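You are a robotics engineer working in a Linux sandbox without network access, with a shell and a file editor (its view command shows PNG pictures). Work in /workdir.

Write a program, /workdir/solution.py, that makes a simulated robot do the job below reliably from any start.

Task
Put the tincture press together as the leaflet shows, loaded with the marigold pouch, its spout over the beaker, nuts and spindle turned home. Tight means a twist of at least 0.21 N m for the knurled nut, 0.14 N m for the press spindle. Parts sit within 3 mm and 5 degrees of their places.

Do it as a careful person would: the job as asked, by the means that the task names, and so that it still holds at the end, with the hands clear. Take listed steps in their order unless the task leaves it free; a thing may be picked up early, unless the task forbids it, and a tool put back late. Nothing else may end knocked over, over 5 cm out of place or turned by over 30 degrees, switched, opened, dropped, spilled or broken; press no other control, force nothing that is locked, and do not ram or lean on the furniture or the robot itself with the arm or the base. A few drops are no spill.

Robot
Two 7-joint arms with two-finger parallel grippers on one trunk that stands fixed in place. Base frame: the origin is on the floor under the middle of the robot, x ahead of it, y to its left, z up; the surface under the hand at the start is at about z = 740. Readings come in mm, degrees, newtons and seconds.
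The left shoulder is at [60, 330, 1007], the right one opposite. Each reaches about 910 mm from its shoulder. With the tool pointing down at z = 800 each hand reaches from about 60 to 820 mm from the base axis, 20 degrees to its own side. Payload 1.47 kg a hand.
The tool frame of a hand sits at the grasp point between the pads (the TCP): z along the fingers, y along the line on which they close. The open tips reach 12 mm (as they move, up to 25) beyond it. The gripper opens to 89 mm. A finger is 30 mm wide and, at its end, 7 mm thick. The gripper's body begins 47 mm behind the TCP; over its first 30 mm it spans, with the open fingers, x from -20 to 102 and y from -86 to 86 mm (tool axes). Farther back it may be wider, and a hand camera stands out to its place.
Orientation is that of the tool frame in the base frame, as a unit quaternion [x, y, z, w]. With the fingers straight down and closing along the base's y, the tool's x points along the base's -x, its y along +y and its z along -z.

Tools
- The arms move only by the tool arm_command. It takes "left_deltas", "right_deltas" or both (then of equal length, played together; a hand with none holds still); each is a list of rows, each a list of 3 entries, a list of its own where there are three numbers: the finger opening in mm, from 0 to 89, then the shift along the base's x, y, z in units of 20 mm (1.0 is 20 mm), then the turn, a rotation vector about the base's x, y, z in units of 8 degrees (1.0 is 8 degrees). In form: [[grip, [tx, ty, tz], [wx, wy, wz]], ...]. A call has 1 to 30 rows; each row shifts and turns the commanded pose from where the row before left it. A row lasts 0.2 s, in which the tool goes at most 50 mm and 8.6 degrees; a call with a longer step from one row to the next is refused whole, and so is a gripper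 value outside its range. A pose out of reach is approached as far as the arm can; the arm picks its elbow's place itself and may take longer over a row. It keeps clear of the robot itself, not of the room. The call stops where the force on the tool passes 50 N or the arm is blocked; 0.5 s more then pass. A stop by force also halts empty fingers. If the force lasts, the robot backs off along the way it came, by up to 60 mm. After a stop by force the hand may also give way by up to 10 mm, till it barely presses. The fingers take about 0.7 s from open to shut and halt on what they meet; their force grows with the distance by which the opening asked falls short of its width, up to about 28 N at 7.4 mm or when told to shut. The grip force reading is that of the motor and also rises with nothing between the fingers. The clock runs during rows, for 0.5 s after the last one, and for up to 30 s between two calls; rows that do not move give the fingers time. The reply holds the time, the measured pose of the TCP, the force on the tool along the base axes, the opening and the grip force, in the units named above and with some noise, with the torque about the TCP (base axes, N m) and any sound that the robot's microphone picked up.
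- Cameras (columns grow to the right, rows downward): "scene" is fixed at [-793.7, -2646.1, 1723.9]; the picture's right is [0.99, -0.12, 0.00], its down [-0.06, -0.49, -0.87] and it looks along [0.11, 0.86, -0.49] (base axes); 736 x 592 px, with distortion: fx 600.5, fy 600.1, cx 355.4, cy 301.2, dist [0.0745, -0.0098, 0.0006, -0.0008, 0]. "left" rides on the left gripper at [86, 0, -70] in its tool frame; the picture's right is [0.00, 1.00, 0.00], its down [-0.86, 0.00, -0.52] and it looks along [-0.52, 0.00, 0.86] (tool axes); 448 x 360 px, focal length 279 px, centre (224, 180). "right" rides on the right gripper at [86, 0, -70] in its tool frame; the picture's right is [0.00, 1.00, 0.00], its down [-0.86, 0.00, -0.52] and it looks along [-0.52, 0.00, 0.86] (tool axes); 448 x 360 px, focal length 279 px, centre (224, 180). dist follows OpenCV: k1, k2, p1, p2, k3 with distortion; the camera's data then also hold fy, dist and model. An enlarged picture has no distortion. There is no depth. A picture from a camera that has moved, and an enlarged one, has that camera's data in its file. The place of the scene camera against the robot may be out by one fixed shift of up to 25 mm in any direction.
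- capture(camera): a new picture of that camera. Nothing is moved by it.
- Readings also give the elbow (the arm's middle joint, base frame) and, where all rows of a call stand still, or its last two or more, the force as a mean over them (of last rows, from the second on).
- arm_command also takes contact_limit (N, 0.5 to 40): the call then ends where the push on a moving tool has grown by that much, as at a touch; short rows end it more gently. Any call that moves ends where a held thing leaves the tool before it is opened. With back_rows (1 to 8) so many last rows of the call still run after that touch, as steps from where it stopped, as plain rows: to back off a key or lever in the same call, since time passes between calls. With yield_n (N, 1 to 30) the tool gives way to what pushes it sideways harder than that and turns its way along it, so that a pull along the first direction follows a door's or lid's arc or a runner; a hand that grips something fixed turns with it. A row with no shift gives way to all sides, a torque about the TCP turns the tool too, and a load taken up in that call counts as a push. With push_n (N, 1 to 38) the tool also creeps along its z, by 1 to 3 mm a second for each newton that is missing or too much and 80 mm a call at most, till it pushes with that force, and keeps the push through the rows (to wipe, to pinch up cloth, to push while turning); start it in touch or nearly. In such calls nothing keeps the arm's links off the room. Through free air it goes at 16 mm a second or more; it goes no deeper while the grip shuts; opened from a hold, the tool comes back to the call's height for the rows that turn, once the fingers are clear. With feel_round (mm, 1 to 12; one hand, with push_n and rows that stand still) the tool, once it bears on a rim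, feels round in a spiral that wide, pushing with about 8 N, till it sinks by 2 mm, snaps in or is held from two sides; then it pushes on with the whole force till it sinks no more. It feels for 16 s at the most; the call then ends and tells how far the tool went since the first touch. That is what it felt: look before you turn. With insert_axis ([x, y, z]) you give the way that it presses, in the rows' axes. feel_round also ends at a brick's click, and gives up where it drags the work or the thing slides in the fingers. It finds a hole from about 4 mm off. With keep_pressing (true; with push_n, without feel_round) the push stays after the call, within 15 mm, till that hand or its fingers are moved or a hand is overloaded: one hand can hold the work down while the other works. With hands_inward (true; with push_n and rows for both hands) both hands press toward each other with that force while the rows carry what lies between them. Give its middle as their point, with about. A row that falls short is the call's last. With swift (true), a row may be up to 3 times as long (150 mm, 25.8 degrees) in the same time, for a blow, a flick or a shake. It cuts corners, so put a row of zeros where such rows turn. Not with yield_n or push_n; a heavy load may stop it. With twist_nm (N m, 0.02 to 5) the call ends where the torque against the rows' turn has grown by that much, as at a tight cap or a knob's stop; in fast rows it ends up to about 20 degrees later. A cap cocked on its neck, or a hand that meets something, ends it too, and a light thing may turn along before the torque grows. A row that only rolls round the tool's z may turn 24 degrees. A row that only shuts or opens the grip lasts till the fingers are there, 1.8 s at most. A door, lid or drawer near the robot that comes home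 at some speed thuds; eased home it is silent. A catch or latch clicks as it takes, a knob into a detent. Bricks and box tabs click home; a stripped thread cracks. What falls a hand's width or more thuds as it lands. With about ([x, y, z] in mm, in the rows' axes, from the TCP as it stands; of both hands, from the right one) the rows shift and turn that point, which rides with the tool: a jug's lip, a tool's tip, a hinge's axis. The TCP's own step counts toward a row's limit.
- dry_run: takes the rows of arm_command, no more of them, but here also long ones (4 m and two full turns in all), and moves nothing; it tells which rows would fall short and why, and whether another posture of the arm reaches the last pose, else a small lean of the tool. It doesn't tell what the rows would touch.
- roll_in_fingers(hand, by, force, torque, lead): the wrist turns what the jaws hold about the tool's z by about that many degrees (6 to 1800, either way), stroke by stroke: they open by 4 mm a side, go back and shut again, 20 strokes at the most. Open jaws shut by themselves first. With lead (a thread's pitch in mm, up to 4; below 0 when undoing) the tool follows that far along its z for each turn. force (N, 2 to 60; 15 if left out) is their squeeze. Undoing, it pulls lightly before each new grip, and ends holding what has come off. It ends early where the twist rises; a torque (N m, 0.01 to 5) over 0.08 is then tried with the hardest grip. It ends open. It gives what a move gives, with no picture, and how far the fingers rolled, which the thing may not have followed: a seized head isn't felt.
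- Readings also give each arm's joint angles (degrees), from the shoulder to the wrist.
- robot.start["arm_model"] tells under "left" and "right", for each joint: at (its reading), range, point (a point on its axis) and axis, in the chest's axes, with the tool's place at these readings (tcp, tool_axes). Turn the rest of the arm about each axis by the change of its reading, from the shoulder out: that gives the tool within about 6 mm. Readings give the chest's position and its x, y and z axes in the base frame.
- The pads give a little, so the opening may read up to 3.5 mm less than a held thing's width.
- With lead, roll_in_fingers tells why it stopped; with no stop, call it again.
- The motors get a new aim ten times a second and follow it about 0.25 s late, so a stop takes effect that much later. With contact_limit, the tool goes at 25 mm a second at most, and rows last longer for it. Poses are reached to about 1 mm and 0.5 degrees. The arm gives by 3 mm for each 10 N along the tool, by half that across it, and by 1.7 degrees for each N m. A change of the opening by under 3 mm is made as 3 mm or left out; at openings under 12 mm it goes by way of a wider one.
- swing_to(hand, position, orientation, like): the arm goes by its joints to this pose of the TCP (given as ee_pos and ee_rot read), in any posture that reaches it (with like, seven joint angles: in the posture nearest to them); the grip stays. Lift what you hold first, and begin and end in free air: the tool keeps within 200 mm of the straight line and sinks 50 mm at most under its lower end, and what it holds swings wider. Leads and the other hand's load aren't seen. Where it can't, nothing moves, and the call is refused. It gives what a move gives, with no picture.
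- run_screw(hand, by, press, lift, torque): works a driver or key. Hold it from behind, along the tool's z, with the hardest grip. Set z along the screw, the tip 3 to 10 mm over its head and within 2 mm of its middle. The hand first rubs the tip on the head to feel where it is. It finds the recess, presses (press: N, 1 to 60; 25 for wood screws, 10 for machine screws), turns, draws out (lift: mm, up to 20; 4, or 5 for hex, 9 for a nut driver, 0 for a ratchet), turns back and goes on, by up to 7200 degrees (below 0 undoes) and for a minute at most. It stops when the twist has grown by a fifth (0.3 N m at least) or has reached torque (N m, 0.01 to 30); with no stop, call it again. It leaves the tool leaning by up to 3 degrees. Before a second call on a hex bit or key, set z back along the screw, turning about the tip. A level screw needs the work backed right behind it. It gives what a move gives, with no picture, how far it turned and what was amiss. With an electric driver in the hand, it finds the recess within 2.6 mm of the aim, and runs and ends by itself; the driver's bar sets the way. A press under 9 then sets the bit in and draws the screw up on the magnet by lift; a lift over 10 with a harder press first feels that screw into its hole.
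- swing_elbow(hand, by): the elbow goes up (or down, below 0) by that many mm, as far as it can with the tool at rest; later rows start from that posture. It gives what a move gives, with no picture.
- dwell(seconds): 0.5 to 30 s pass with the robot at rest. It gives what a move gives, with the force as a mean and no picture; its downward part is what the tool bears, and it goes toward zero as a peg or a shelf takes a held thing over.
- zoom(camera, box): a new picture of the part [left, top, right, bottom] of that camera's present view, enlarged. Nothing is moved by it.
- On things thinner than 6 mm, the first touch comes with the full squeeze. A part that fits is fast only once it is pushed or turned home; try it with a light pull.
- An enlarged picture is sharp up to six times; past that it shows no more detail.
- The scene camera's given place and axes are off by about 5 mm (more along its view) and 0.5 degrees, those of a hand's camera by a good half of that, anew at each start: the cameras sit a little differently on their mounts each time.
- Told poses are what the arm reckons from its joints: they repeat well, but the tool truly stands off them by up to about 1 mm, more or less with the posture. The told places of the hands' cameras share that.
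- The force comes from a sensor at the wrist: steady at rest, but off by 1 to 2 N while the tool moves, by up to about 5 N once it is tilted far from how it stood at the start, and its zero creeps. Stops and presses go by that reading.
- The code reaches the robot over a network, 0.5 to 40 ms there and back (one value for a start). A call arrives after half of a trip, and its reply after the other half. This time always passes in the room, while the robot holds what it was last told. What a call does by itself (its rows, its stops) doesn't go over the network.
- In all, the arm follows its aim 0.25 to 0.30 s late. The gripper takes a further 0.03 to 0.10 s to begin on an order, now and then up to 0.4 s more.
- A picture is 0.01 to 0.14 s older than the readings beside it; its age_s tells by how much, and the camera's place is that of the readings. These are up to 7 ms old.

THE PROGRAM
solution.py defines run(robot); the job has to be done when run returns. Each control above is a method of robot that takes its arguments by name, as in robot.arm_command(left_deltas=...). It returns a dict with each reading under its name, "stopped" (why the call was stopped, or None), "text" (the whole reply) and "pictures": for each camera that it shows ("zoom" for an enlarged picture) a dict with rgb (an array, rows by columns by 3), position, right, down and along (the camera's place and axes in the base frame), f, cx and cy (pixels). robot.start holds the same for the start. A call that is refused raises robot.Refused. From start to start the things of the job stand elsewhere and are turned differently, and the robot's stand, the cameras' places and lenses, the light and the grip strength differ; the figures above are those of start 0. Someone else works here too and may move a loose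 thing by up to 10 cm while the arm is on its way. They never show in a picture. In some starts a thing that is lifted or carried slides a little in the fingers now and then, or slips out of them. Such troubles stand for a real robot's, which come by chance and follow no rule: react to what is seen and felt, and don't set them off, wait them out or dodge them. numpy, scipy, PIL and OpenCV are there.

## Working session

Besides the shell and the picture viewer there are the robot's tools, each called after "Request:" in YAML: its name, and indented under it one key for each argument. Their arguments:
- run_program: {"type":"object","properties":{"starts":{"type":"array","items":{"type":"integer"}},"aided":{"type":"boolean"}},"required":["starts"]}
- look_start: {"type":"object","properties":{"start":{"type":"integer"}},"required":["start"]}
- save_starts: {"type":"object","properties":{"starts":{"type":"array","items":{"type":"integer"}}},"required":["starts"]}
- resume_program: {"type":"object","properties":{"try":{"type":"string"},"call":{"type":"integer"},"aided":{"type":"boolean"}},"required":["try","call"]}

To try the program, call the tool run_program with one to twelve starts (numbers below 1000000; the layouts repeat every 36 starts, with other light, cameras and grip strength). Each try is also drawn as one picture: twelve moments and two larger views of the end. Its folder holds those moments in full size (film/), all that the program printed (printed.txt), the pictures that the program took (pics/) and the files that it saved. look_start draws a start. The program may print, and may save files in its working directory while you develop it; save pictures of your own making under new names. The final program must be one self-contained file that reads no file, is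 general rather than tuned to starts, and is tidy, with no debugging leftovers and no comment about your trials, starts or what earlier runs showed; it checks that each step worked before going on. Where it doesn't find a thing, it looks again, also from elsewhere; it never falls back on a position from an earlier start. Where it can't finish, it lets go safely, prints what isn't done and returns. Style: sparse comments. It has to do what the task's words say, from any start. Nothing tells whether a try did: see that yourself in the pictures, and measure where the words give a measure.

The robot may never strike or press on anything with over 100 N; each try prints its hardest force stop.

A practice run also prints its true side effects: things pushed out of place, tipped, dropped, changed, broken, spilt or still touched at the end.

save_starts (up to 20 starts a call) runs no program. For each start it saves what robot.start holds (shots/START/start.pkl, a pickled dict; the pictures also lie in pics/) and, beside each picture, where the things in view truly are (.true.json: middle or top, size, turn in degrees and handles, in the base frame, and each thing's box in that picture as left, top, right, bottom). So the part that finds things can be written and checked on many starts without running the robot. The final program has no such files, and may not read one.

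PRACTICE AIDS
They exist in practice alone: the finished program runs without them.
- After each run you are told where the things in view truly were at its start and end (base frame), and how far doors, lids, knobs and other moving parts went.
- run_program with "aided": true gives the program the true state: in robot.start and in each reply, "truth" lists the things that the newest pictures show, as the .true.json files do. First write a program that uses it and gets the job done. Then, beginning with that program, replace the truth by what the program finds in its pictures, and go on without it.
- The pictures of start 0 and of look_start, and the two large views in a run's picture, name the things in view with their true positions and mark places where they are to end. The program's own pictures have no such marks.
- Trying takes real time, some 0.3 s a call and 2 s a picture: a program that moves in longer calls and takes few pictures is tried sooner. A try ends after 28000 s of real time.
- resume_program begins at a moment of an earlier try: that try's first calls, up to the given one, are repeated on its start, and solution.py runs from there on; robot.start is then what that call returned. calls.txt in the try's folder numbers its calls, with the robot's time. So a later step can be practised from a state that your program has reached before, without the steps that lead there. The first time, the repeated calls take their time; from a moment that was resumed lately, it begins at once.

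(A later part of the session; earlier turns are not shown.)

```bash
cd /workdir && cat src/a_head.py src/b_shape.py src/c_parts.py
```

```text
"""Assembles the tincture press.  Lengths are in mm, angles in degrees, poses are 4 x 4 matrices."""
import collections
import functools
import itertools
from dataclasses import dataclass

import cv2
import numpy as np
from scipy import ndimage
from scipy.spatial.transform import Rotation

TABLE = 740.0
UP = np.array([0.0, 0.0, 1.0])


class Trouble(Exception):
    """A step did not work."""


class Lost(Trouble):
    """A loose part is not where it was thought to be."""


# ---------------------------------------------------------------- poses

def pose(position=(0, 0, 0), turn=(0, 0, 0)):
    """A pose from a position and a rotation vector, or a stack of poses from stacks of them."""
    position, turn = np.broadcast_arrays(np.asarray(position, float), np.asarray(turn, float))
    T = np.tile(np.eye(4), (*position.shape[:-1], 1, 1))
    T[..., :3, :3] = Rotation.from_rotvec(np.radians(turn).reshape(-1, 3)).as_matrix().reshape(T[..., :3, :3].shape)
    T[..., :3, 3] = position
    return T


def spin(angle):
    return pose(turn=np.multiply.outer(angle, UP))


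def tool_pose(position, yaw, tilt=0.0, roll=0.0):
    """Fingers down, the camera's side toward yaw; tilt swings the finger tips toward that side."""
    T = spin(yaw) @ pose(turn=np.multiply.outer(tilt, (0, -1, 0)))
    return pose(position) @ T @ pose(turn=np.multiply.outer(np.add(roll, 180), (1, 0, 0)))


def tool_angles(T):
    yaw, pitch, roll = Rotation.from_matrix(T[:3, :3]).as_euler("ZYX", degrees=True)
    return np.array([yaw, -pitch, wrap(roll - 180)])


def inverse(T):
    return np.linalg.inv(T)


def apply(T, points):
    return np.asarray(points, float) @ np.swapaxes(T[..., :3, :3], -1, -2) + (T[:, None] if T.ndim > 2 else T)[..., :3, 3]


def raised(T, height):
    return pose(height * UP) @ T


def turned(T, turn, about):
    return pose(about, turn) @ pose(-np.asarray(about)) @ T


def turn_between(A, B):
    return Rotation.from_matrix(B[:3, :3] @ A[:3, :3].T).as_rotvec(degrees=True)


def bearing(v):
    return np.degrees(np.arctan2(v[..., 1], v[..., 0]))


def yaw_of(T):
    return bearing(T[..., :3, 0])


def lean_of(T):
    return float(np.degrees(np.arccos(np.clip(T[2, 2], -1, 1))))


def upright(T):
    return T[2, 2] > 0.9


def wrap(angle, period=360.0):
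    return (angle + period / 2) % period - period / 2


def heading(angle):
    a = np.radians(angle)
    return np.stack([np.cos(a), np.sin(a), 0 * a], -1)


def length(v):
    return np.linalg.norm(v, axis=-1)


def unit(v):
    return v / np.maximum(length(v), 1e-9)[..., None]


def grid(*axes):
    return np.stack(np.meshgrid(*axes, indexing="ij"), -1).reshape(-1, len(axes)).astype(float)


def span(reach, step):
    return np.arange(-reach, reach + step / 2, step)


# ---------------------------------------------------------------- shapes

class Shape:
    """A part in its own frame (origin at the middle of its foot): solids, and the edges that a picture shows."""

    def __init__(self, glass=False, details=None, beneath=None):
        self.drums, self.boxes, self.walls, self.sides, self.curves = [], [], [], [], []
        self.glass, self.details, self.beneath = glass, details, beneath

    def drum(self, radius, z0, z1, bore=0.0, at=(0, 0)):
        self.drums.append((*at, bore, radius, z0, z1))
        return self

    def box(self, x0, x1, y0, y1, z0, z1):
        self.boxes.append(np.sort([[x0, y0, z0], [x1, y1, z1]], 0).astype(float))
        return self

    def ring(self, radius, z, at=(0, 0), arc=(0, 360)):
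        count = int(np.clip(radius * 3, 24, 72) * (arc[1] - arc[0]) / 360)
        out = heading(arc[0] + (np.arange(count) + 0.5) / count * (arc[1] - arc[0]))
        self.curves.append((radius * out + [*at, z], np.cross(UP, out)))
        return self

    def line(self, a, b, spacing=3.0):
        a, b = np.array([a, b], float)
        count = max(3, int(length(b - a) / spacing))
        self.curves.append((a + (np.arange(count)[:, None] + 0.5) / count * (b - a), np.tile(unit(b - a), (count, 1))))
        return self

    def square(self, half, z):
        for out in heading(np.arange(4) * 90):
            middle, along = half * out + z * UP, 0.75 * half * np.cross(UP, out)
            self.line(middle - along, middle + along, half / 6)
        return self

    def side(self, a, b, z0, z1):
        """An upright face that runs from a to b with the solid on its left; its outline counts as an edge."""
        self.sides.append((*Shape().line((*a, 0), (*b, 0), 5).curves[0], z0, z1))
        return self

    def wall(self, radius, z0, z1, at=(0, 0)):
        self.walls.append((*at, radius, z0, z1))
        return self

    def edges(self, eye, close=False, tipped=False):
        """Points and tangents of the edges as seen from eye; some show only from close by, or when it has tipped over."""
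        curves = self.curves + [more.edges(eye) for more, shown in ((self.details, close), (self.beneath, tipped)) if more and shown]
        for points, tangents, z0, z1 in self.sides:
            facing = np.cross(tangents[0], UP) @ (eye - points[0]) > 0
            curves.append((points + (z0 if facing else z1) * UP, tangents))
        for x, y, radius, z0, z1 in self.walls:
            away = eye[:2] - (x, y)
            if length(away) > 1.6 * radius:
                zs = np.linspace(z0, z1, int(np.clip((z1 - z0) / 2, 5, 20)))
                for out in heading(bearing(away) + np.degrees(np.arccos(radius / length(away))) * np.array([-1, 1])):
                    curves.append(((x, y, 0) + radius * out + zs[:, None] * UP, np.tile(UP, (len(zs), 1))))
        return np.vstack([c[0] for c in curves]), np.vstack([c[1] for c in curves])

    def hides(self, points, eye, grow):
        """Which of the points its solids, grown by so much, hide from eye."""
        hidden = np.zeros(len(points), bool)
        if self.glass:
            return hidden
        ray = eye - points
        ray = np.where(np.abs(ray) < 1e-9, 1e-9, ray)
        for low, high in self.boxes:
            a, b = (low - grow - points) / ray, (high + grow - points) / ray
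            enter, leave = np.minimum(a, b).max(1), np.maximum(a, b).min(1)
            hidden |= (enter < leave) & (leave > 0) & (enter < 1)
        for x, y, bore, radius, z0, z1 in self.drums:
            a, b = (z0 - grow - points[:, 2]) / ray[:, 2], (z1 + grow - points[:, 2]) / ray[:, 2]
            enter, leave = np.maximum(np.minimum(a, b), 0), np.minimum(np.maximum(a, b), 1)
            start, way = points[:, :2] - (x, y), ray[:, :2]
            nearest = np.clip(-(start * way).sum(1) / (way * way).sum(1), enter, np.maximum(enter, leave))
            near, r0, r1 = (length(start + t[:, None] * way) for t in (nearest, enter, leave))
            hidden |= (enter < leave) & (near < radius + grow) & (np.maximum(r0, r1) > (bore - grow if bore else -1))
        return hidden

    def prisms(self, T):
        """The solids at pose T as rows of x, y, yaw, half sizes, radius, bore and top."""
        if not upright(T):
            corners = apply(T, self.corners())
            middle, size, yaw = cv2.minAreaRect(corners[:, :2].astype(np.float32))
            return np.array([[*middle, yaw, size[0] / 2, size[1] / 2, 0, 0, corners[:, 2].max()]])
        rows = [(x, y, z1, 0, 0, radius, bore) for x, y, bore, radius, _, z1 in self.drums]
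        rows += [(*(low + high)[:2] / 2, high[2], *(high - low)[:2] / 2, 0, 0) for low, high in self.boxes]
        rows = np.array(rows, float)
        tops = apply(T, rows[:, :3])
        return np.column_stack([tops[:, :2], np.full(len(rows), yaw_of(T)), rows[:, 3:], tops[:, 2]])

    def corners(self):
        points = [(x, y, z) + radius * heading(np.linspace(0, 360, 4 * int(2 + radius / 8), endpoint=False))
                  for x, y, _, radius, *ends in self.drums for z in ends]
        points += [grid(*(np.linspace(a, b, 2 + int((b - a) / 15)) for a, b in zip(low, high))) for low, high in self.boxes]
        return np.vstack(points)


def finger_reach(gap):
    """How far the finger tips stand beyond the TCP."""
    return np.sqrt(55 ** 2 - (np.clip(gap, 0, 89) / 2 - 8.985) ** 2) - 30.04


def finger_shape(gap):
    shape, y, z = Shape(), gap / 2, finger_reach(gap)
    lines = [((-12, 0.12, -1.4), (11, 0.12, -1.4), 1.4), ((-14.5, 0.12, -5), (-14.5, 0.12, -34), 1.4),
             ((16.13, 7.04, -4), (16.13, 7.04, -9 if gap > 70 else -12 if gap > 30 else -26), 0.6),
             ((16.13, 2.8, -2.66), (16.13, 6.2, -2.66), 0.35)]
    if gap < 60:
        lines.append(((7.83, 14.07, -12), (7.83, 14.07, -30), 1.5))
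    if gap < 30:
        lines.append(((7.83, 9.5, -11.47), (7.83, 12.3, -11.47), 0.35))
    for s in (-1, 1):
        for a, b, spacing in lines:
            shape.line(np.add(a, (0, y, z)) * (1, s, 1), np.add(b, (0, y, z)) * (1, s, 1), spacing)
        shape.box(-15, 16, s * y, s * (y + 7), z - 45, z - 1)
        shape.box(-8, 8, s * (y + 7), s * (y + 14), z - 45, z - 11)
        shape.box(-14, 14, s * (y + 2), s * (y + 16), -75, z - 38)
        shape.box(-14, 14, s * (y + 2), s * (y + 50), -75, z - 48)
    return shape


def gripper_balls(gap):
    """The gripper and its camera as rows of x, y, z and radius in the tool frame."""
    y, z = gap / 2, finger_reach(gap)
    half = [grid((-16, -8, 0, 8, 16), (y, y + 7), z - np.array([0, 12, 24, 36]), [0]),
            grid((-8, 0, 8), [y + 14], z - np.array([9, 19, 29]), [0]),
            np.linspace((0, y + 9, z - 44, 14), (0, 42 + 0.38 * gap, -41 - 0.3 * gap, 14), 4),
            np.linspace((0, 42 + 0.38 * gap, -41 - 0.3 * gap, 14), (0, 40, -100, 14), 4)[1:],
            [(4, 30, -70, 25), (4, 10, -70, 25), (0, 16, -110, 38), (0, 16, -135, 38)]]
    half = np.vstack(half)
    middle = [[(-45, 0, -92, 20), (-45, 0, -110, 20), (93, 0, -80, 23), (72, 0, -95, 14), (52, 0, -110, 14)],
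              grid([0], [0], np.arange(-160, -281, -30), [43])]
    return np.vstack([half, half * (1, -1, 1, 1), *middle])


# ---------------------------------------------------------------- the parts

RODS = ((0, 72), (0, -72))
ROD_TOP = 211.4
FULLY = 89


@dataclass(eq=False)
class Kind:
    name: str
    shape: Shape
    radius: float = 0   # of the room that it takes on the table
    rings: list = ()    # radius and height of the circles that it is spotted by
    probe: tuple = ()   # radius and height of the circle where its colour is read
    tint: tuple = ()    # log of red to green and of blue to green against the table's, and their scatter
    period: float = 0   # the turn after which it looks the same; 0 if it is round
    width: float = 0    # between the fingers
    squeeze: float = 3.2  # by which the opening asked falls short of that
    low: float = 0      # of the finger tips above its foot
    lift: float = 45    # till it is free of where it stood
    stand: float = 0    # of its foot above the table, in the rack
    rack: Shape = None  # the piece of the rack that it stands in
    lies: tuple = ()    # the tilts at which it comes to rest when it has tipped over
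    waists: list = ()   # height and width of where it is gripped then; it is stood up by the first

    def lying(self, tilt, yaw, middle):
        """Its pose when it rests on the table at this tilt."""
        T = spin(yaw) @ pose(turn=(0, tilt, 0))
        corners = apply(T, self.shape.corners())
        return pose((*(middle - (corners.min(0) + corners.max(0)) / 2)[:2], TABLE - corners[:, 2].min())) @ T


def base_shape():
    shape = Shape().drum(33, 0, 58).drum(40, 0, 16).box(-45, 50, -97, 97, 0, 13).box(-112, 0, -42, 42, 0, 13)
    shape.ring(33, 58).ring(40, 14).ring(22, 16, (-80.3, 0)).ring(24.8, 16, (-80.3, 0))
    shape.side((50, -76), (50, 76), 0, 13).side((-112, 24), (-112, -24), 0, 13)
    shape.side((28, 97), (-34, 97), 0, 13).side((-34, -97), (28, -97), 0, 13)
    shape.side((-49, 92), (-104, 43), 0, 13).side((-104, -43), (-49, -92), 0, 13)
    for at in RODS:
        shape.drum(10.9, 0, 58, at=at).ring(10.9, 58, at)
    return shape


def pan_shape():
    shape = Shape().drum(52.3, 0, 4).drum(52.3, 0, 20, 51).drum(4, 0, 11.5).box(-73, -52, -6.2, 6.2, 2, 12)
    shape.ring(52.25, 20.1, arc=(-170, 170)).ring(50.8, 20.1, arc=(-170, 170)).ring(2.7, 12).ring(4.05, 11.1)
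    for s, at in zip((1, -1), RODS):
        shape.drum(12, 0, 5, 4.5, at).box(-8, 8, s * 52, s * 66, 0, 5)
        shape.ring(12, 5, at, (s * 90 - 125, s * 90 + 125)).ring(4.35, 5, at)
        for y, z in ((6.25, 11.8), (5, 11.8), (6.2, 2.3)):
            shape.line((-55, s * y, z), (-72, s * y, z), 1.5)
    return shape


def bar_shape():
    shape = Shape().box(-14, 14, -88, 88, 0, 16).drum(12, 16, 24, 6.4).ring(12, 24).ring(7.8, 24)
    for s, at in zip((1, -1), RODS):
        shape.ring(4.6, 16, at).side((s * 13.9, -s * 84), (s * 13.9, s * 84), 0, 16).side((s * 11, s * 88), (-s * 11, s * 88), 0, 16)
    return shape


def wheel_shape():
    shape = Shape().drum(38, 2, 8, 30).drum(35, 0, 10, 33).box(-12, 12, -12, 12, 0, 20)
    shape.ring(39, 5).ring(29, 5).square(12, 20).square(7.3, 20)
    for out in heading(np.arange(4) * 90):
        for across in (-4, 4):
            shape.line(*(r * out + across * np.cross(UP, out) + 5 * UP for r in (14, 27)))
    return shape


def drain_shape():
    grooves = round_shape(26, 12, [(r + step, 12) for r in (9.6, 13.6, 17.6, 21.6) for step in (0, 1.35)])
    shape = Shape(details=grooves, beneath=Shape().ring(25.3, 0).ring(5.5, 0))
    return shape.drum(26, 0, 12).ring(25, 12).ring(4.4, 12).wall(25.6, 1, 11)


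def pouch_shape():
    shape = Shape(beneath=Shape().ring(19.8, 0)).drum(23.5, 6, 36).drum(19.5, 0, 42)
    return shape.ring(24.3, 28).ring(19.8, 42.3).wall(24.3, 12, 30)


def plate_shape():
    shape = round_shape(26, 8, [(26, 8), (26, 0.5), (11.9, 24), (7.8, 24), (12, 8)])
    return shape.drum(12, 8, 24, 5.5).wall(12, 9, 23)


def nut_shape():
    shape = Shape(beneath=Shape().ring(8.8, 0).ring(4.3, 0)).drum(13.5, 5, 15).drum(13, 5, 16, 4.3).drum(9, 0, 5)
    return shape.ring(13.05, 16).ring(4.3, 16).ring(13.7, 5).wall(14, 6, 14)


def spindle_shape():
    shape = Shape(beneath=Shape().ring(5, 0.5).wall(5, 2, 34).wall(6, 59, 83))
    shape.drum(5, 0, 57).drum(6, 57, 85).drum(13.5, 85, 99).drum(4.9, 99, 115)
    return shape.ring(13.7, 99).ring(13.8, 85.5).wall(14, 86, 98).wall(5, 36, 55)


def head_shape():
    shape = Shape().box(-4.9, 4.9, -4.9, 4.9, 0, 16).square(5, 16.2).square(5, 0)
    for corner in 5 * np.sqrt(2) * heading(45 + np.arange(4) * 90):
        shape.line(corner + 2 * UP, corner + 15 * UP, 2)
    return shape


def round_shape(radius, height, rings, bore=0.0, wall=None, glass=False):
    shape = Shape(glass).drum(radius, 0, height, bore)
    for ring in rings:
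        shape.ring(*ring)
    return shape.wall(radius, *wall) if wall else shape


GREY = (-0.15, 0.15, 0.2)
GOLD = (-0.03, -0.7, 0.2)
BASE = Kind("press base", base_shape(), 100, [(33, 58), (40, 14)], (22, 58), (-0.7, 0.1, 0.2), 360)
ROD = Kind("rod", Shape().drum(3.84, 58, ROD_TOP - 1).ring(3, ROD_TOP).wall(3.84, 120, 182).wall(4, 189, 207))
BEAKER = Kind("beaker", round_shape(21, 38, [(21, 38), (19.45, 38), (21, 0.5)], wall=(2, 36), glass=True), 21,
              [(20.2, 38)], (10, 10), (-0.05, 0.05, 0.25), width=41.3, low=21, lies=(90,), waists=[(22, 41.3)])
PAN = Kind("juice pan", pan_shape(), 60, [(52, 20)], (30, 4), GREY, 360, width=4.9, squeeze=FULLY, low=6)
DRAIN = Kind("drain plate", drain_shape(), 26, [(25.3, 12), (4.4, 12)], (24, 12), GREY,
             width=51.3, low=2.5, lies=(90, 180), waists=[(6, 51.3)])
BASKET = Kind("press basket", round_shape(29, 62, [(29.1, 62), (26.8, 62), (29, 0)], 26.7, (4, 58)), 29,
              [(28, 62)], (28, 62), GREY, width=57.5, low=42, lies=(90,), waists=[(36, 57.5)])
POUCH = Kind("marigold pouch", pouch_shape(), 25, [(23.5, 32)], (12, 42), (-0.05, -0.25, 0.12),
             width=46.5, squeeze=8, low=28, lies=(90,), waists=[(22, 46.5)])
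PLATE = Kind("pressing plate", plate_shape(), 26, [(26, 8), (12, 24), (8, 24)], (20, 8), GREY,
             width=23.7, low=10, lies=(131, 180), waists=[(4, 51.3)])
TUBE = Kind("spacer tube", round_shape(9, 112, [(8.9, 112), (5.85, 112), (9, 0)], 4.7, (6, 108)), 9,
            [(9, 112), (5.5, 112)], (7.5, 112), GREY, width=17.6, squeeze=FULLY, low=91, lift=55, stand=8,
            rack=Shape().box(-22, 22, -28, 28, -8, 0).drum(4, 0, 55), lies=(90,), waists=[(90, 17.6), (56, 17.6), (20, 17.6)])
BAR = Kind("crossbar", bar_shape(), 20, [(12, 24), (7.5, 24)], (10, 24), GOLD, 180, width=28, squeeze=4.5, low=2.5)
NUT = Kind("knurled nut", nut_shape(), 14, [(13.5, 16), (4.3, 16)], (9, 16), GOLD,
           width=27.7, low=3.5, lies=(90, 180), waists=[(10.5, 27.7)])
SPINDLE = Kind("press spindle", spindle_shape(), 14, [(13.7, 99)], (10.5, 99), GREY, width=27.7, squeeze=FULLY, low=83, stand=4,
               rack=Shape().box(-25, 25, -25, 25, -4, 32), lies=(84.3,), waists=[(92, 27.7), (38, 9.8)])
HEAD = Kind("square head of the spindle", head_shape(), period=90)
WHEEL = Kind("handwheel", wheel_shape(), 39, [(39, 5), (29, 5)], (34, 9), (0.9, 0.15, 0.3), 90, width=23.9, low=11.5)


@dataclass(eq=False)
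class Step:
    kind: Kind
    onto: Kind
    seat: tuple         # of its foot in the frame of that part, where it is let go
    depth: float        # that it slides on
    sink: float = 0     # that it goes on from there, by its weight or its thread
    pitch: float = 0
    tight: float = 0    # N m


LEAFLET = (
    Step(BEAKER, BASE, (-80.3, 0, 14), 4),
    Step(PAN, BASE, (0, 0, 58), ROD_TOP - 58),
    Step(DRAIN, PAN, (0, 0, 4), 8),
    Step(BASKET, DRAIN, (0, 0, 0), 12),
    Step(POUCH, BASKET, (0, 0, 34), 28, 22),
    Step(PLATE, BASKET, (0, 0, 54), 8),
    *(Step(TUBE, BASE, (*at, 63), ROD_TOP - 63) for at in RODS),
    Step(BAR, BASE, (0, 0, 175), ROD_TOP - 175),
    *(Step(NUT, BASE, (*at, 198.5), ROD_TOP - 198.5, 7.5, 1.25, 0.21) for at in RODS),
    Step(SPINDLE, BAR, (0, 0, -34), 58, 11.8, 3, 0.14),
    Step(WHEEL, HEAD, (0, 0, 0), 16),
)


class Part:
    def __init__(self, kind, place):
        self.kind, self.shape, self.place = kind, kind.shape, place

    @property
    def at(self):
        return self.place[:3, 3]

    @property
    def middle(self):
        corners = self.shape.corners()
        return apply(self.place, (corners.min(0) + corners.max(0)) / 2)

    @property
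    def on_side(self):
        return abs(self.place[2, 2]) < 0.9

    @property
    def turning(self):
        """Whether a turn about the upright changes its looks."""
        return bool(self.kind.period or self.on_side)

    def outline(self, margin):
        """Points round the part, so far out."""
        points = apply(self.place, self.shape.edges(np.array([500.0, 0.0, 500.0]), tipped=not upright(self.place))[0][::3])
        return (points[:, None] + margin * heading(yaw_of(self.place) + np.arange(0, 360, 90))).reshape(-1, 3)
```

```bash
cd /workdir && cat src/d_see.py
```

```text
# ---------------------------------------------------------------- pictures

def sample(image, pixels):
    flat = pixels.reshape(-1, 2).astype(np.float32)
    rows = np.resize(flat, (-(-len(flat) // 1000), 1000, 2))
    values = cv2.remap(image, rows, None, cv2.INTER_LINEAR, borderMode=cv2.BORDER_REPLICATE)
    return values.reshape(len(rows) * 1000, -1)[:len(flat)].reshape(*pixels.shape[:-1], -1)


def edge_field(tone, blur):
    """Cosine and sine of twice the direction across the edge at each pixel, fading where it is faint."""
    smooth = cv2.GaussianBlur(tone, (0, 0), blur)
    gx, gy = (cv2.Sobel(smooth, -1, *order, scale=1 / 8) for order in ((1, 0), (0, 1)))
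    xx, yy, xy = (np.einsum("ijk,ijk->ij", a, b) for a, b in ((gx, gx), (gy, gy), (gx, gy)))
    field = cv2.GaussianBlur(np.dstack([xx - yy, 2 * xy, xx + yy]), (0, 0), blur)
    return field[..., :2] / (field[..., 2:] + 0.05 / (0.64 + blur ** 2))


def chroma(rgb):
    logs = np.log(rgb.astype(np.float32) + 4)
    return logs[..., ::2] - logs[..., 1:2]


class Picture:
    def __init__(self, data, arm):
        self.rgb, self.f = data["rgb"], data["f"]
        self.centre = np.array([data["cx"], data["cy"]]) - 0.5
        self.arm, self.tool, self.fingers = arm, arm.tool, finger_shape(arm.gap)
        self.load, self.grasp = arm.load, arm.grasp
        self.fields = {}

    def tone(self):
        return cv2.GaussianBlur(np.sqrt(self.rgb.astype(np.float32) + 4), (0, 0), 0.8)

    @property
    def camera(self):
        return self.tool @ self.arm.camera @ self.arm.mount

    @property
    def eye(self):
        return self.camera[:3, 3]

    def project(self, points):
        local = (points - self.eye) @ self.camera[:3, :3]
        return self.centre + self.f * local[..., :2] / np.maximum(local[..., 2:], 1.0)

    def lift(self, pixels, z):
        """The points at height z that these pixels show."""
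        flat = (np.asarray(pixels, float) - self.centre) / self.f
        rays = np.concatenate([flat, np.ones_like(flat[..., :1])], -1) @ self.camera[:3, :3].T
        return self.eye + rays * ((z - self.eye[2]) / np.minimum(rays[..., 2:], -0.05))

    def scale(self, point):
        """Pixels to the mm at this point."""
        return self.f / max((point - self.eye) @ self.camera[:3, 2], 20.0)

    def inside(self, pixels):
        return ((pixels > 4) & (pixels < np.array(self.rgb.shape[1::-1]) - 5)).all(-1)

    def shows(self, points, parts=()):
        """Which of the points lie in view and behind neither the fingers, what they hold, nor one of the parts."""
        seen = self.inside(self.project(points))
        solids = [(self.fingers, self.tool, 0.8), *((part.shape, part.place, -0.4) for part in parts)]
        if self.load and self.load not in parts:
            solids.append((self.load.shape, self.tool @ self.grasp, 1.5))
        for shape, place, grow in solids:
            if seen.any():
                back = inverse(place)
                seen[seen] = ~shape.hides(apply(back, points[seen]), apply(back, self.eye), grow)
        return seen

    def edges_of(self, parts, others=()):
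        points, tangents = [], []
        for part in parts:
            p, t = part.shape.edges(apply(inverse(part.place), self.eye), self.scale(part.at) > 2.5, not upright(part.place))
            points.append(apply(part.place, p))
            tangents.append(t @ part.place[:3, :3].T)
        points, tangents = np.vstack(points), np.vstack(tangents)
        seen = self.shows(points, [*parts, *(other for other in others if other not in parts)])
        return points[seen], tangents[seen]

    def normals(self, points, tangents):
        along = unit(self.project(points + 0.2 * tangents) - self.project(points))
        return np.stack([-along[..., 1], along[..., 0]], -1)

    def support(self, points, tangents, blur):
        """For each edge point, from -1 to 1, how well an edge of the picture runs within about blur mm of it."""
        blur = float(np.clip(np.round(blur * self.scale(points.reshape(-1, 3).mean(0))), 0.6, 12))
        if blur not in self.fields:
            self.fields[blur] = edge_field(self.tone, blur)
        field, (x, y) = sample(self.fields[blur], self.project(points)), np.moveaxis(self.normals(points, tangents), -1, 0)
        return field[..., 0] * (x * x - y * y) + field[..., 1] * 2 * x * y

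    def find_edges(self, pixels, normals, reach):
        """The strongest edge within reach pixels along each normal: its offset and its strength."""
        step = max(0.5, reach / 16)
        offsets = span(reach + 2 * step, step)
        along = np.stack([normals[:, 1], -normals[:, 0]], 1)
        probes = pixels[:, None] + offsets[:, None] * normals[:, None]
        profile = sum(sample(self.tone, probes + k * along[:, None]) for k in (-1.5, 0, 1.5)) / 3
        slope = length(profile[:, 2:] - profile[:, :-2]) / (2 * step)
        before, here, after = slope[:, :-2], slope[:, 1:-1], slope[:, 2:]
        peak = (here >= before) & (here > after)
        offsets = offsets[2:-2]
        best = np.argmax(peak * np.sqrt(here) * np.exp(-0.5 * (offsets / (0.7 * reach)) ** 2), 1)
        a, b, c = (v[np.arange(len(best)), best] for v in (before, here, after))
        shift = np.clip(0.5 * (a - c) / np.minimum(a - 2 * b + c, -1e-6), -0.5, 0.5)
        return offsets[best] + shift * step, np.where(peak.any(1), b, 0.0)


def adjust(model, spread, reaches):
    """Finds the small change that lays a model's edges on those of the pictures.

    model(change) gives a list of (picture, place, tangents), where place(change) gives the edge points; spread is
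    how large each entry of the change is expected to be; reaches are the search widths in mm, one for each round.
    Returns the change and the share of the edge points that agree with it.
    """
    spread = np.array(spread, float)
    change = np.zeros(len(spread))
    free = np.flatnonzero(spread)
    agree = 0.0
    for reach in reaches:
        found = []
        for picture, place, tangents in model(change):
            if len(tangents) < 6:
                continue
            points = place(change)
            pixels, normals = picture.project(points), picture.normals(points, tangents)
            scale = picture.scale(points.mean(0))
            width = max(reach * scale, 2.0)
            offset, strength = picture.find_edges(pixels, normals, width)
            moved = [picture.project(place(change + 0.02 * np.eye(len(change))[k])) - pixels for k in free]
            slope = np.stack([(m * normals).sum(1) for m in moved], 1) / 0.02 / scale
            clear = strength ** 2 / (strength ** 2 + 0.12 ** 2)
            found.append((offset / scale, slope, clear, clear / (1 + len(points) / 60), np.full(len(points), width / scale)))
        if not found:
            return change, 0.0
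        miss, slope, clear, weight, size = (np.concatenate(column) for column in zip(*found))
        step = np.zeros(len(free))
        for narrowing in (0.8, 0.5, 0.35, 0.25):
            w = weight / (1 + ((miss - slope @ step) / (narrowing * size)) ** 2) ** 2 / (0.6 * size) ** 2
            normal = slope.T @ (slope * w[:, None]) + np.diag(spread[free] ** -2.0)
            step = np.linalg.solve(normal, slope.T @ (w * miss) - change[free] / spread[free] ** 2)
        change[free] += step
        agree = float(np.mean((np.abs(miss - slope @ step) < 0.55 * size) & (clear > 0.3)))
    return change, agree


def refine(parts, pictures, others, spread, reaches=(2, 1.2, 0.7, 0.5), frame=None):
    """Moves the parts as one body, by shifts and turns in frame, till they fit the pictures; returns how well."""
    frame = pose(parts[0].at) if frame is None else frame
    starts = [inverse(frame) @ part.place for part in parts]

    def move(change):
        there = frame @ pose(change[:3], change[3:])
        for part, start in zip(parts, starts):
            part.place = there @ start
        return there

    def model(change):
        back = inverse(move(change))
        for picture in pictures:
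            points, tangents = picture.edges_of(parts, others)
            yield picture, lambda c, home=apply(back, points): apply(frame @ pose(c[:3], c[3:]), home), tangents

    change, agree = adjust(model, spread, reaches)
    move(change)
    return agree


def rate(parts, pictures, others, motions, blur):
    """How well the pictures bear out the parts' edges after each of these motions."""
    total, count = np.zeros(len(motions)), 10
    for picture in pictures:
        points, tangents = picture.edges_of(parts, others)
        if len(points):
            thin = 1 + len(points) * len(motions) // 150000
            turn = np.swapaxes(motions[:, :3, :3], 1, 2)
            total += thin * picture.support(apply(motions, points[::thin]), tangents[::thin] @ turn, blur).sum(1)
            count += len(points)
    return total / count


def search(parts, pictures, others, changes, blur, frame=None):
    """Moves the parts by the best of these changes (shifts and turns in frame), the smaller where two fit alike."""
    frame = pose(parts[0].at) if frame is None else frame
    motions = frame @ pose(changes[:, :3], changes[:, 3:]) @ inverse(frame)
    best = np.argmax(rate(parts, pictures, others, motions, blur) - 0.005 * length(changes))
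    for part in parts:
        part.place = motions[best] @ part.place


def calibrate(arm, finger_views, press=(), press_views=()):
    """Corrects the camera's place on the hand from pictures of the fingers and, if given, of the press."""
    def remounted(picture, change):
        return picture.camera @ inverse(pose(change[..., :3], change[..., 3:6])) @ inverse(picture.camera)

    def fingers(picture):
        points, tangents = picture.fingers.edges(picture.eye)
        points, tangents = apply(picture.tool, points), tangents @ picture.tool[:3, :3].T
        inside = picture.inside(picture.project(points))
        return points[inside], tangents[inside]

    def shifted(change):
        return press[0].place @ pose(change[6:9], change[9] * UP) @ inverse(press[0].place)

    def model(_):
        for picture in finger_views:
            points, tangents = fingers(picture)
            yield picture, lambda c, view=picture, p=points: apply(remounted(view, c), p), tangents
        for picture in press_views:
            points, tangents = picture.edges_of(press)
            yield picture, lambda c, view=picture, p=points: apply(remounted(view, c) @ shifted(c), p), tangents

    if not press:
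        changes, rating = grid(span(7, 1), span(7, 1), span(12, 2), [0], [0], [0]), 0
        for picture in finger_views:
            points, tangents = fingers(picture)
            rating += picture.support(apply(remounted(picture, changes), points[::2]), tangents[::2], 0.4).sum(1)
        arm.mount = pose(changes[rating.argmax(), :3])
    spread = [2, 2, 3, 0.3, 0.3, 0.3] + [3, 3, 3, 1] * bool(press)
    change, agree = adjust(model, spread, (3, 2, 1.2, 0.8, 0.5, 0.4, 0.4)[0 if press else 2:])
    arm.mount = arm.mount @ pose(change[:3], change[3:6])
    if press:
        motion = shifted(change)
        for part in press:
            part.place = motion @ part.place
    return agree


def flat_changes(reach, step, turns=(0,)):
    return grid(span(reach, step), span(reach, step), [0], [0], [0], turns)


# ---------------------------------------------------------------- finding the parts

CELL = 1.25
NEAR_CORNER, FAR_CORNER = np.array([140, -700]), np.array([1060, 720])


def plane(low, high, z, cell):
    xs, ys = (np.arange(a, b, cell) for a, b in zip(low, high))
    return grid(xs, ys, [z]).reshape(len(xs), len(ys), 3)


def ring_kernels(radius):
    half = int(radius / CELL) + 3
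    down, across = np.mgrid[-half:half + 1, -half:half + 1] * CELL
    weight, angle = np.exp(-0.5 * ((np.hypot(down, across) - radius) / 0.8) ** 2), 2 * np.arctan2(down, across)
    return [(weight * wave(angle) / weight.sum()).astype(np.float32) for wave in (np.cos, np.sin)]


def probe_points(part):
    radius, z = part.kind.probe
    return apply(part.place, z * UP + radius * heading(np.arange(0, 360, 15)))


def tint_miss(part, picture):
    """How far the colour at the part's place is from its kind's, in units of its scatter."""
    tint = np.median(chroma(sample(picture.rgb, picture.project(probe_points(part)))), 0) - picture.arm.table_tint
    return length(tint - part.kind.tint[:2]) / part.kind.tint[2]


def ring_centres(kind, picture):
    """Upright parts whose circles the picture shows, with a score for each."""
    (rows, columns), floor = picture.rgb.shape[:2], TABLE + kind.stand
    corners = picture.lift(grid((0, columns), (0, rows)), floor + kind.rings[0][1])[:, :2]
    low, high = np.maximum(NEAR_CORNER - kind.rings[0][0], corners.min(0)), np.minimum(FAR_CORNER + kind.rings[0][0], corners.max(0))
    if (high - low).min() < 2 * kind.rings[0][0]:
        return []
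    response = 0
    for z, rings in itertools.groupby(kind.rings, key=lambda ring: ring[1]):
        points = plane(low, high, floor + z, CELL)
        pixels = picture.project(points)
        field = edge_field(sample(picture.tone, pixels), 0.6) * picture.inside(pixels)[..., None]
        kernels = [ring_kernels(radius) for radius, _ in rings]
        response += sum(cv2.filter2D(field[..., k], -1, pair[k], borderType=cv2.BORDER_CONSTANT)
                        for pair in kernels for k in (0, 1)) / len(kind.rings)
    peaks = np.argwhere((response == cv2.dilate(response, np.ones((13, 13), np.uint8))) & (response > 0.3))
    peaks = sorted(map(tuple, peaks), key=lambda peak: -response[peak])[:25]
    parts = [Part(kind, pose((*points[peak][:2], floor))) for peak in peaks]
    return [(response[peak] - 0.04 * tint_miss(part, picture) ** 2, part) for peak, part in zip(peaks, parts)]


def crowds(part, other):
    """Whether the part would stand inside the other; one that lies on its side may be propped on it."""
    solids = other.shape.prisms(other.place)
    solids[:, 6] = 0
    if part.on_side:
        return gaps(as_balls([part.middle + 8 * UP]), solids).min() < 2
    return gaps(np.array([[*part.at[:2], 0.0, 0.0]]), solids).min() < 0.7 * min(part.kind.radius, 50)


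def rating(parts, pictures, others, blur=0.4):
    return rate(parts, pictures, others, np.eye(4)[None], blur)[0]


def locate(parts, pictures, others, reach=0, sag=0):
    """Fits parts, as one body, within reach (and sag in height) of where they were; returns their rating."""
    turning = parts[0].turning
    if reach:
        search(parts, pictures, others, flat_changes(reach, 1.5, span(6 * turning, 3)), 1.2)
    search(parts, pictures, others, flat_changes(2.4, 0.4), 0.3)
    refine(parts, pictures, others, (1, 1, sag, 0, 0, turning * (2 if reach else 0.5)), (1.2, 0.8, 0.5, 0.5))
    return rating(parts, pictures, others)


def locate_load(arm, pictures):
    """Measures how the load sits in the fingers, where it may have slid and swung; returns its rating."""
    part, turning, fits = arm.load, bool(arm.load.kind.period), []
    pads, before = pose(apply(arm.tool, (0, 0, finger_reach(arm.gap) - 8))) @ spin(yaw_of(arm.tool)), arm.tool @ arm.grasp
    across = grid(span(2, 0.5), span(1, 0.5), [0], [0], [0], span(2.4 * turning, 0.8)), 0.3
    slid = grid(span(5, 0.5), [0], np.arange(-8, 2, 0.5), [0], [0], [0]), 0.3
    swung = grid(span(9, 1.5), [0], np.arange(-12, 5, 1.5), [0], span(16, 4), [0]), 1.2
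    closer = grid(span(2.5, 0.5), [0], span(2.5, 0.5), [0], span(3, 1.5), [0]), 0.3
    for searches in ([across], [slid, across], [swung, closer, across]):
        part.place, loose = before, len(searches) > 1
        for changes, blur in searches:
            search([part], pictures, [], changes, blur, pads)
        refine([part], pictures, [], (1, 0.5, 0.5 + loose, 0.5, 0.7 + loose, turning), (1.2, 0.8, 0.5, 0.5), pads)
        moved = length(part.at - before[:3, 3]) + 2 * length(turn_between(before, part.place))
        fits.append((rating([part], pictures, []), 0.03 * loose + 0.006 * moved, part.place))
    score, _, part.place = max(fits, key=lambda fit: fit[0] - fit[1])
    log("load", part.kind.name, *(fit[0] for fit in fits), vec(inverse(pads) @ part.place @ inverse(before) @ pads), off(part)); keep(pictures[-1], "load", part)  # DEV
    arm.grasp = inverse(arm.tool) @ part.place
    return score


def face(part, pictures, blur):
    """Turns a part to the yaw that its edges bear out best."""
    places = part.place @ spin(np.arange(0, part.kind.period or 1, 3))
    part.place = max(places, key=lambda place: rating([Part(part.kind, place)], pictures, [], blur))


def views_of(part, pictures, others):
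    return [view for view in pictures if view.shows(probe_points(part), others).mean() > 0.7]


def verify(part, pictures, others):
    """Fits a likely part to each picture that shows it, and leaves it at the typical place; returns its score."""
    fits = []
    for view in views_of(part, pictures, others):
        seen = Part(part.kind, part.place)
        refine([seen], [view], others, (3, 3, 0, 0, 0, 3 * part.turning), (4, 2, 1.2))
        fits.append((rating([seen], [view], others, 0.6), tint_miss(seen, view), *seen.at, turn_between(part.place, seen.place)[2]))
    if not fits:
        return 0
    typical = np.median(fits, 0)
    part.place = pose(typical[2:5], typical[5] * UP) @ pose(-part.at) @ part.place
    # A part on its side shows fewer clear edges than one that stands; one that is turned over looks much like it.
    allowance = 0 if upright(part.place) else 0.12 if lean_of(part.place) < 110 else -0.18
    return typical[0] - 0.02 * np.min(fits, 0)[1] ** 2 + allowance


def spot_standing(kind, pictures, others):
    """Likely upright parts of this kind."""
    marks = [(*mark, picture) for picture in pictures for mark in ring_centres(kind, picture)]
    found = []
    for _, part, picture in sorted(marks, key=lambda mark: -mark[0]):
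        if len(found) < 5 and all(length(part.at - old.at) > 8 for old in found) and not any(crowds(part, other) for other in others):
            face(part, [picture], 1.5)
            found.append(part)
    return found


def spot_lying(kind, tilt, patch, pictures, others, blur):
    """The part that fits best of those that lie at this tilt with their middle on a point of the patch."""
    motions, fits = pose(patch - patch.mean(0)), []
    for yaw in range(0, 360 if tilt % 180 else kind.period or 1, 6):
        place = kind.lying(tilt, yaw, patch.mean(0))
        ratings = rate([Part(kind, place)], pictures, others, motions, blur)
        fits.append((ratings.max(), motions[ratings.argmax()] @ place))
    return Part(kind, max(fits, key=lambda fit: fit[0])[1])


def take_stock(kinds, likely, pictures, known):
    """Those of the likely parts that the pictures bear out, the clearest first, one for each of the kinds at most."""
    wanted, found = list(kinds), []
    for score, part in sorted(((verify(part, pictures, known), part) for part in likely), key=lambda pair: -pair[0]):
        if score > 0.42 and part.kind in wanted and not any(crowds(part, other) for other in known + found):
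            log("spotted", part.kind.name, score, part.at, yaw_of(part.place), lean_of(part.place))  # DEV
            wanted.remove(part.kind)
            found.append(part)
    return found


def table_tint(pictures):
    points = plane((480, -300), (700, 300), TABLE, 8).reshape(-1, 3)
    return np.median(np.vstack([chroma(sample(view.rgb, view.project(points)))[view.shows(points)] for view in pictures]), 0)


def bare_table(cells, pictures):
    """Which cells belong to the stretch of smooth, table-coloured surface that the pictures show."""
    points, bare = cells.reshape(-1, 3), False
    for picture in pictures:
        pixels, smooth = picture.project(points), cv2.GaussianBlur(picture.rgb, (0, 0), 1.2)
        texture = cv2.morphologyEx(np.log(smooth + np.float32(4)), cv2.MORPH_GRADIENT, np.ones((9, 9), np.uint8))
        plain = length(chroma(sample(smooth, pixels)) - picture.arm.table_tint) < 0.17
        bare = bare | (picture.shows(points) & plain & (sample(texture, pixels).max(1) < 0.2))
    labels, _ = ndimage.label(ndimage.binary_opening(bare.reshape(cells.shape[:2]), np.ones((3, 3))))
    return labels == np.bincount(labels.ravel(), minlength=2)[1:].argmax() + 1
```

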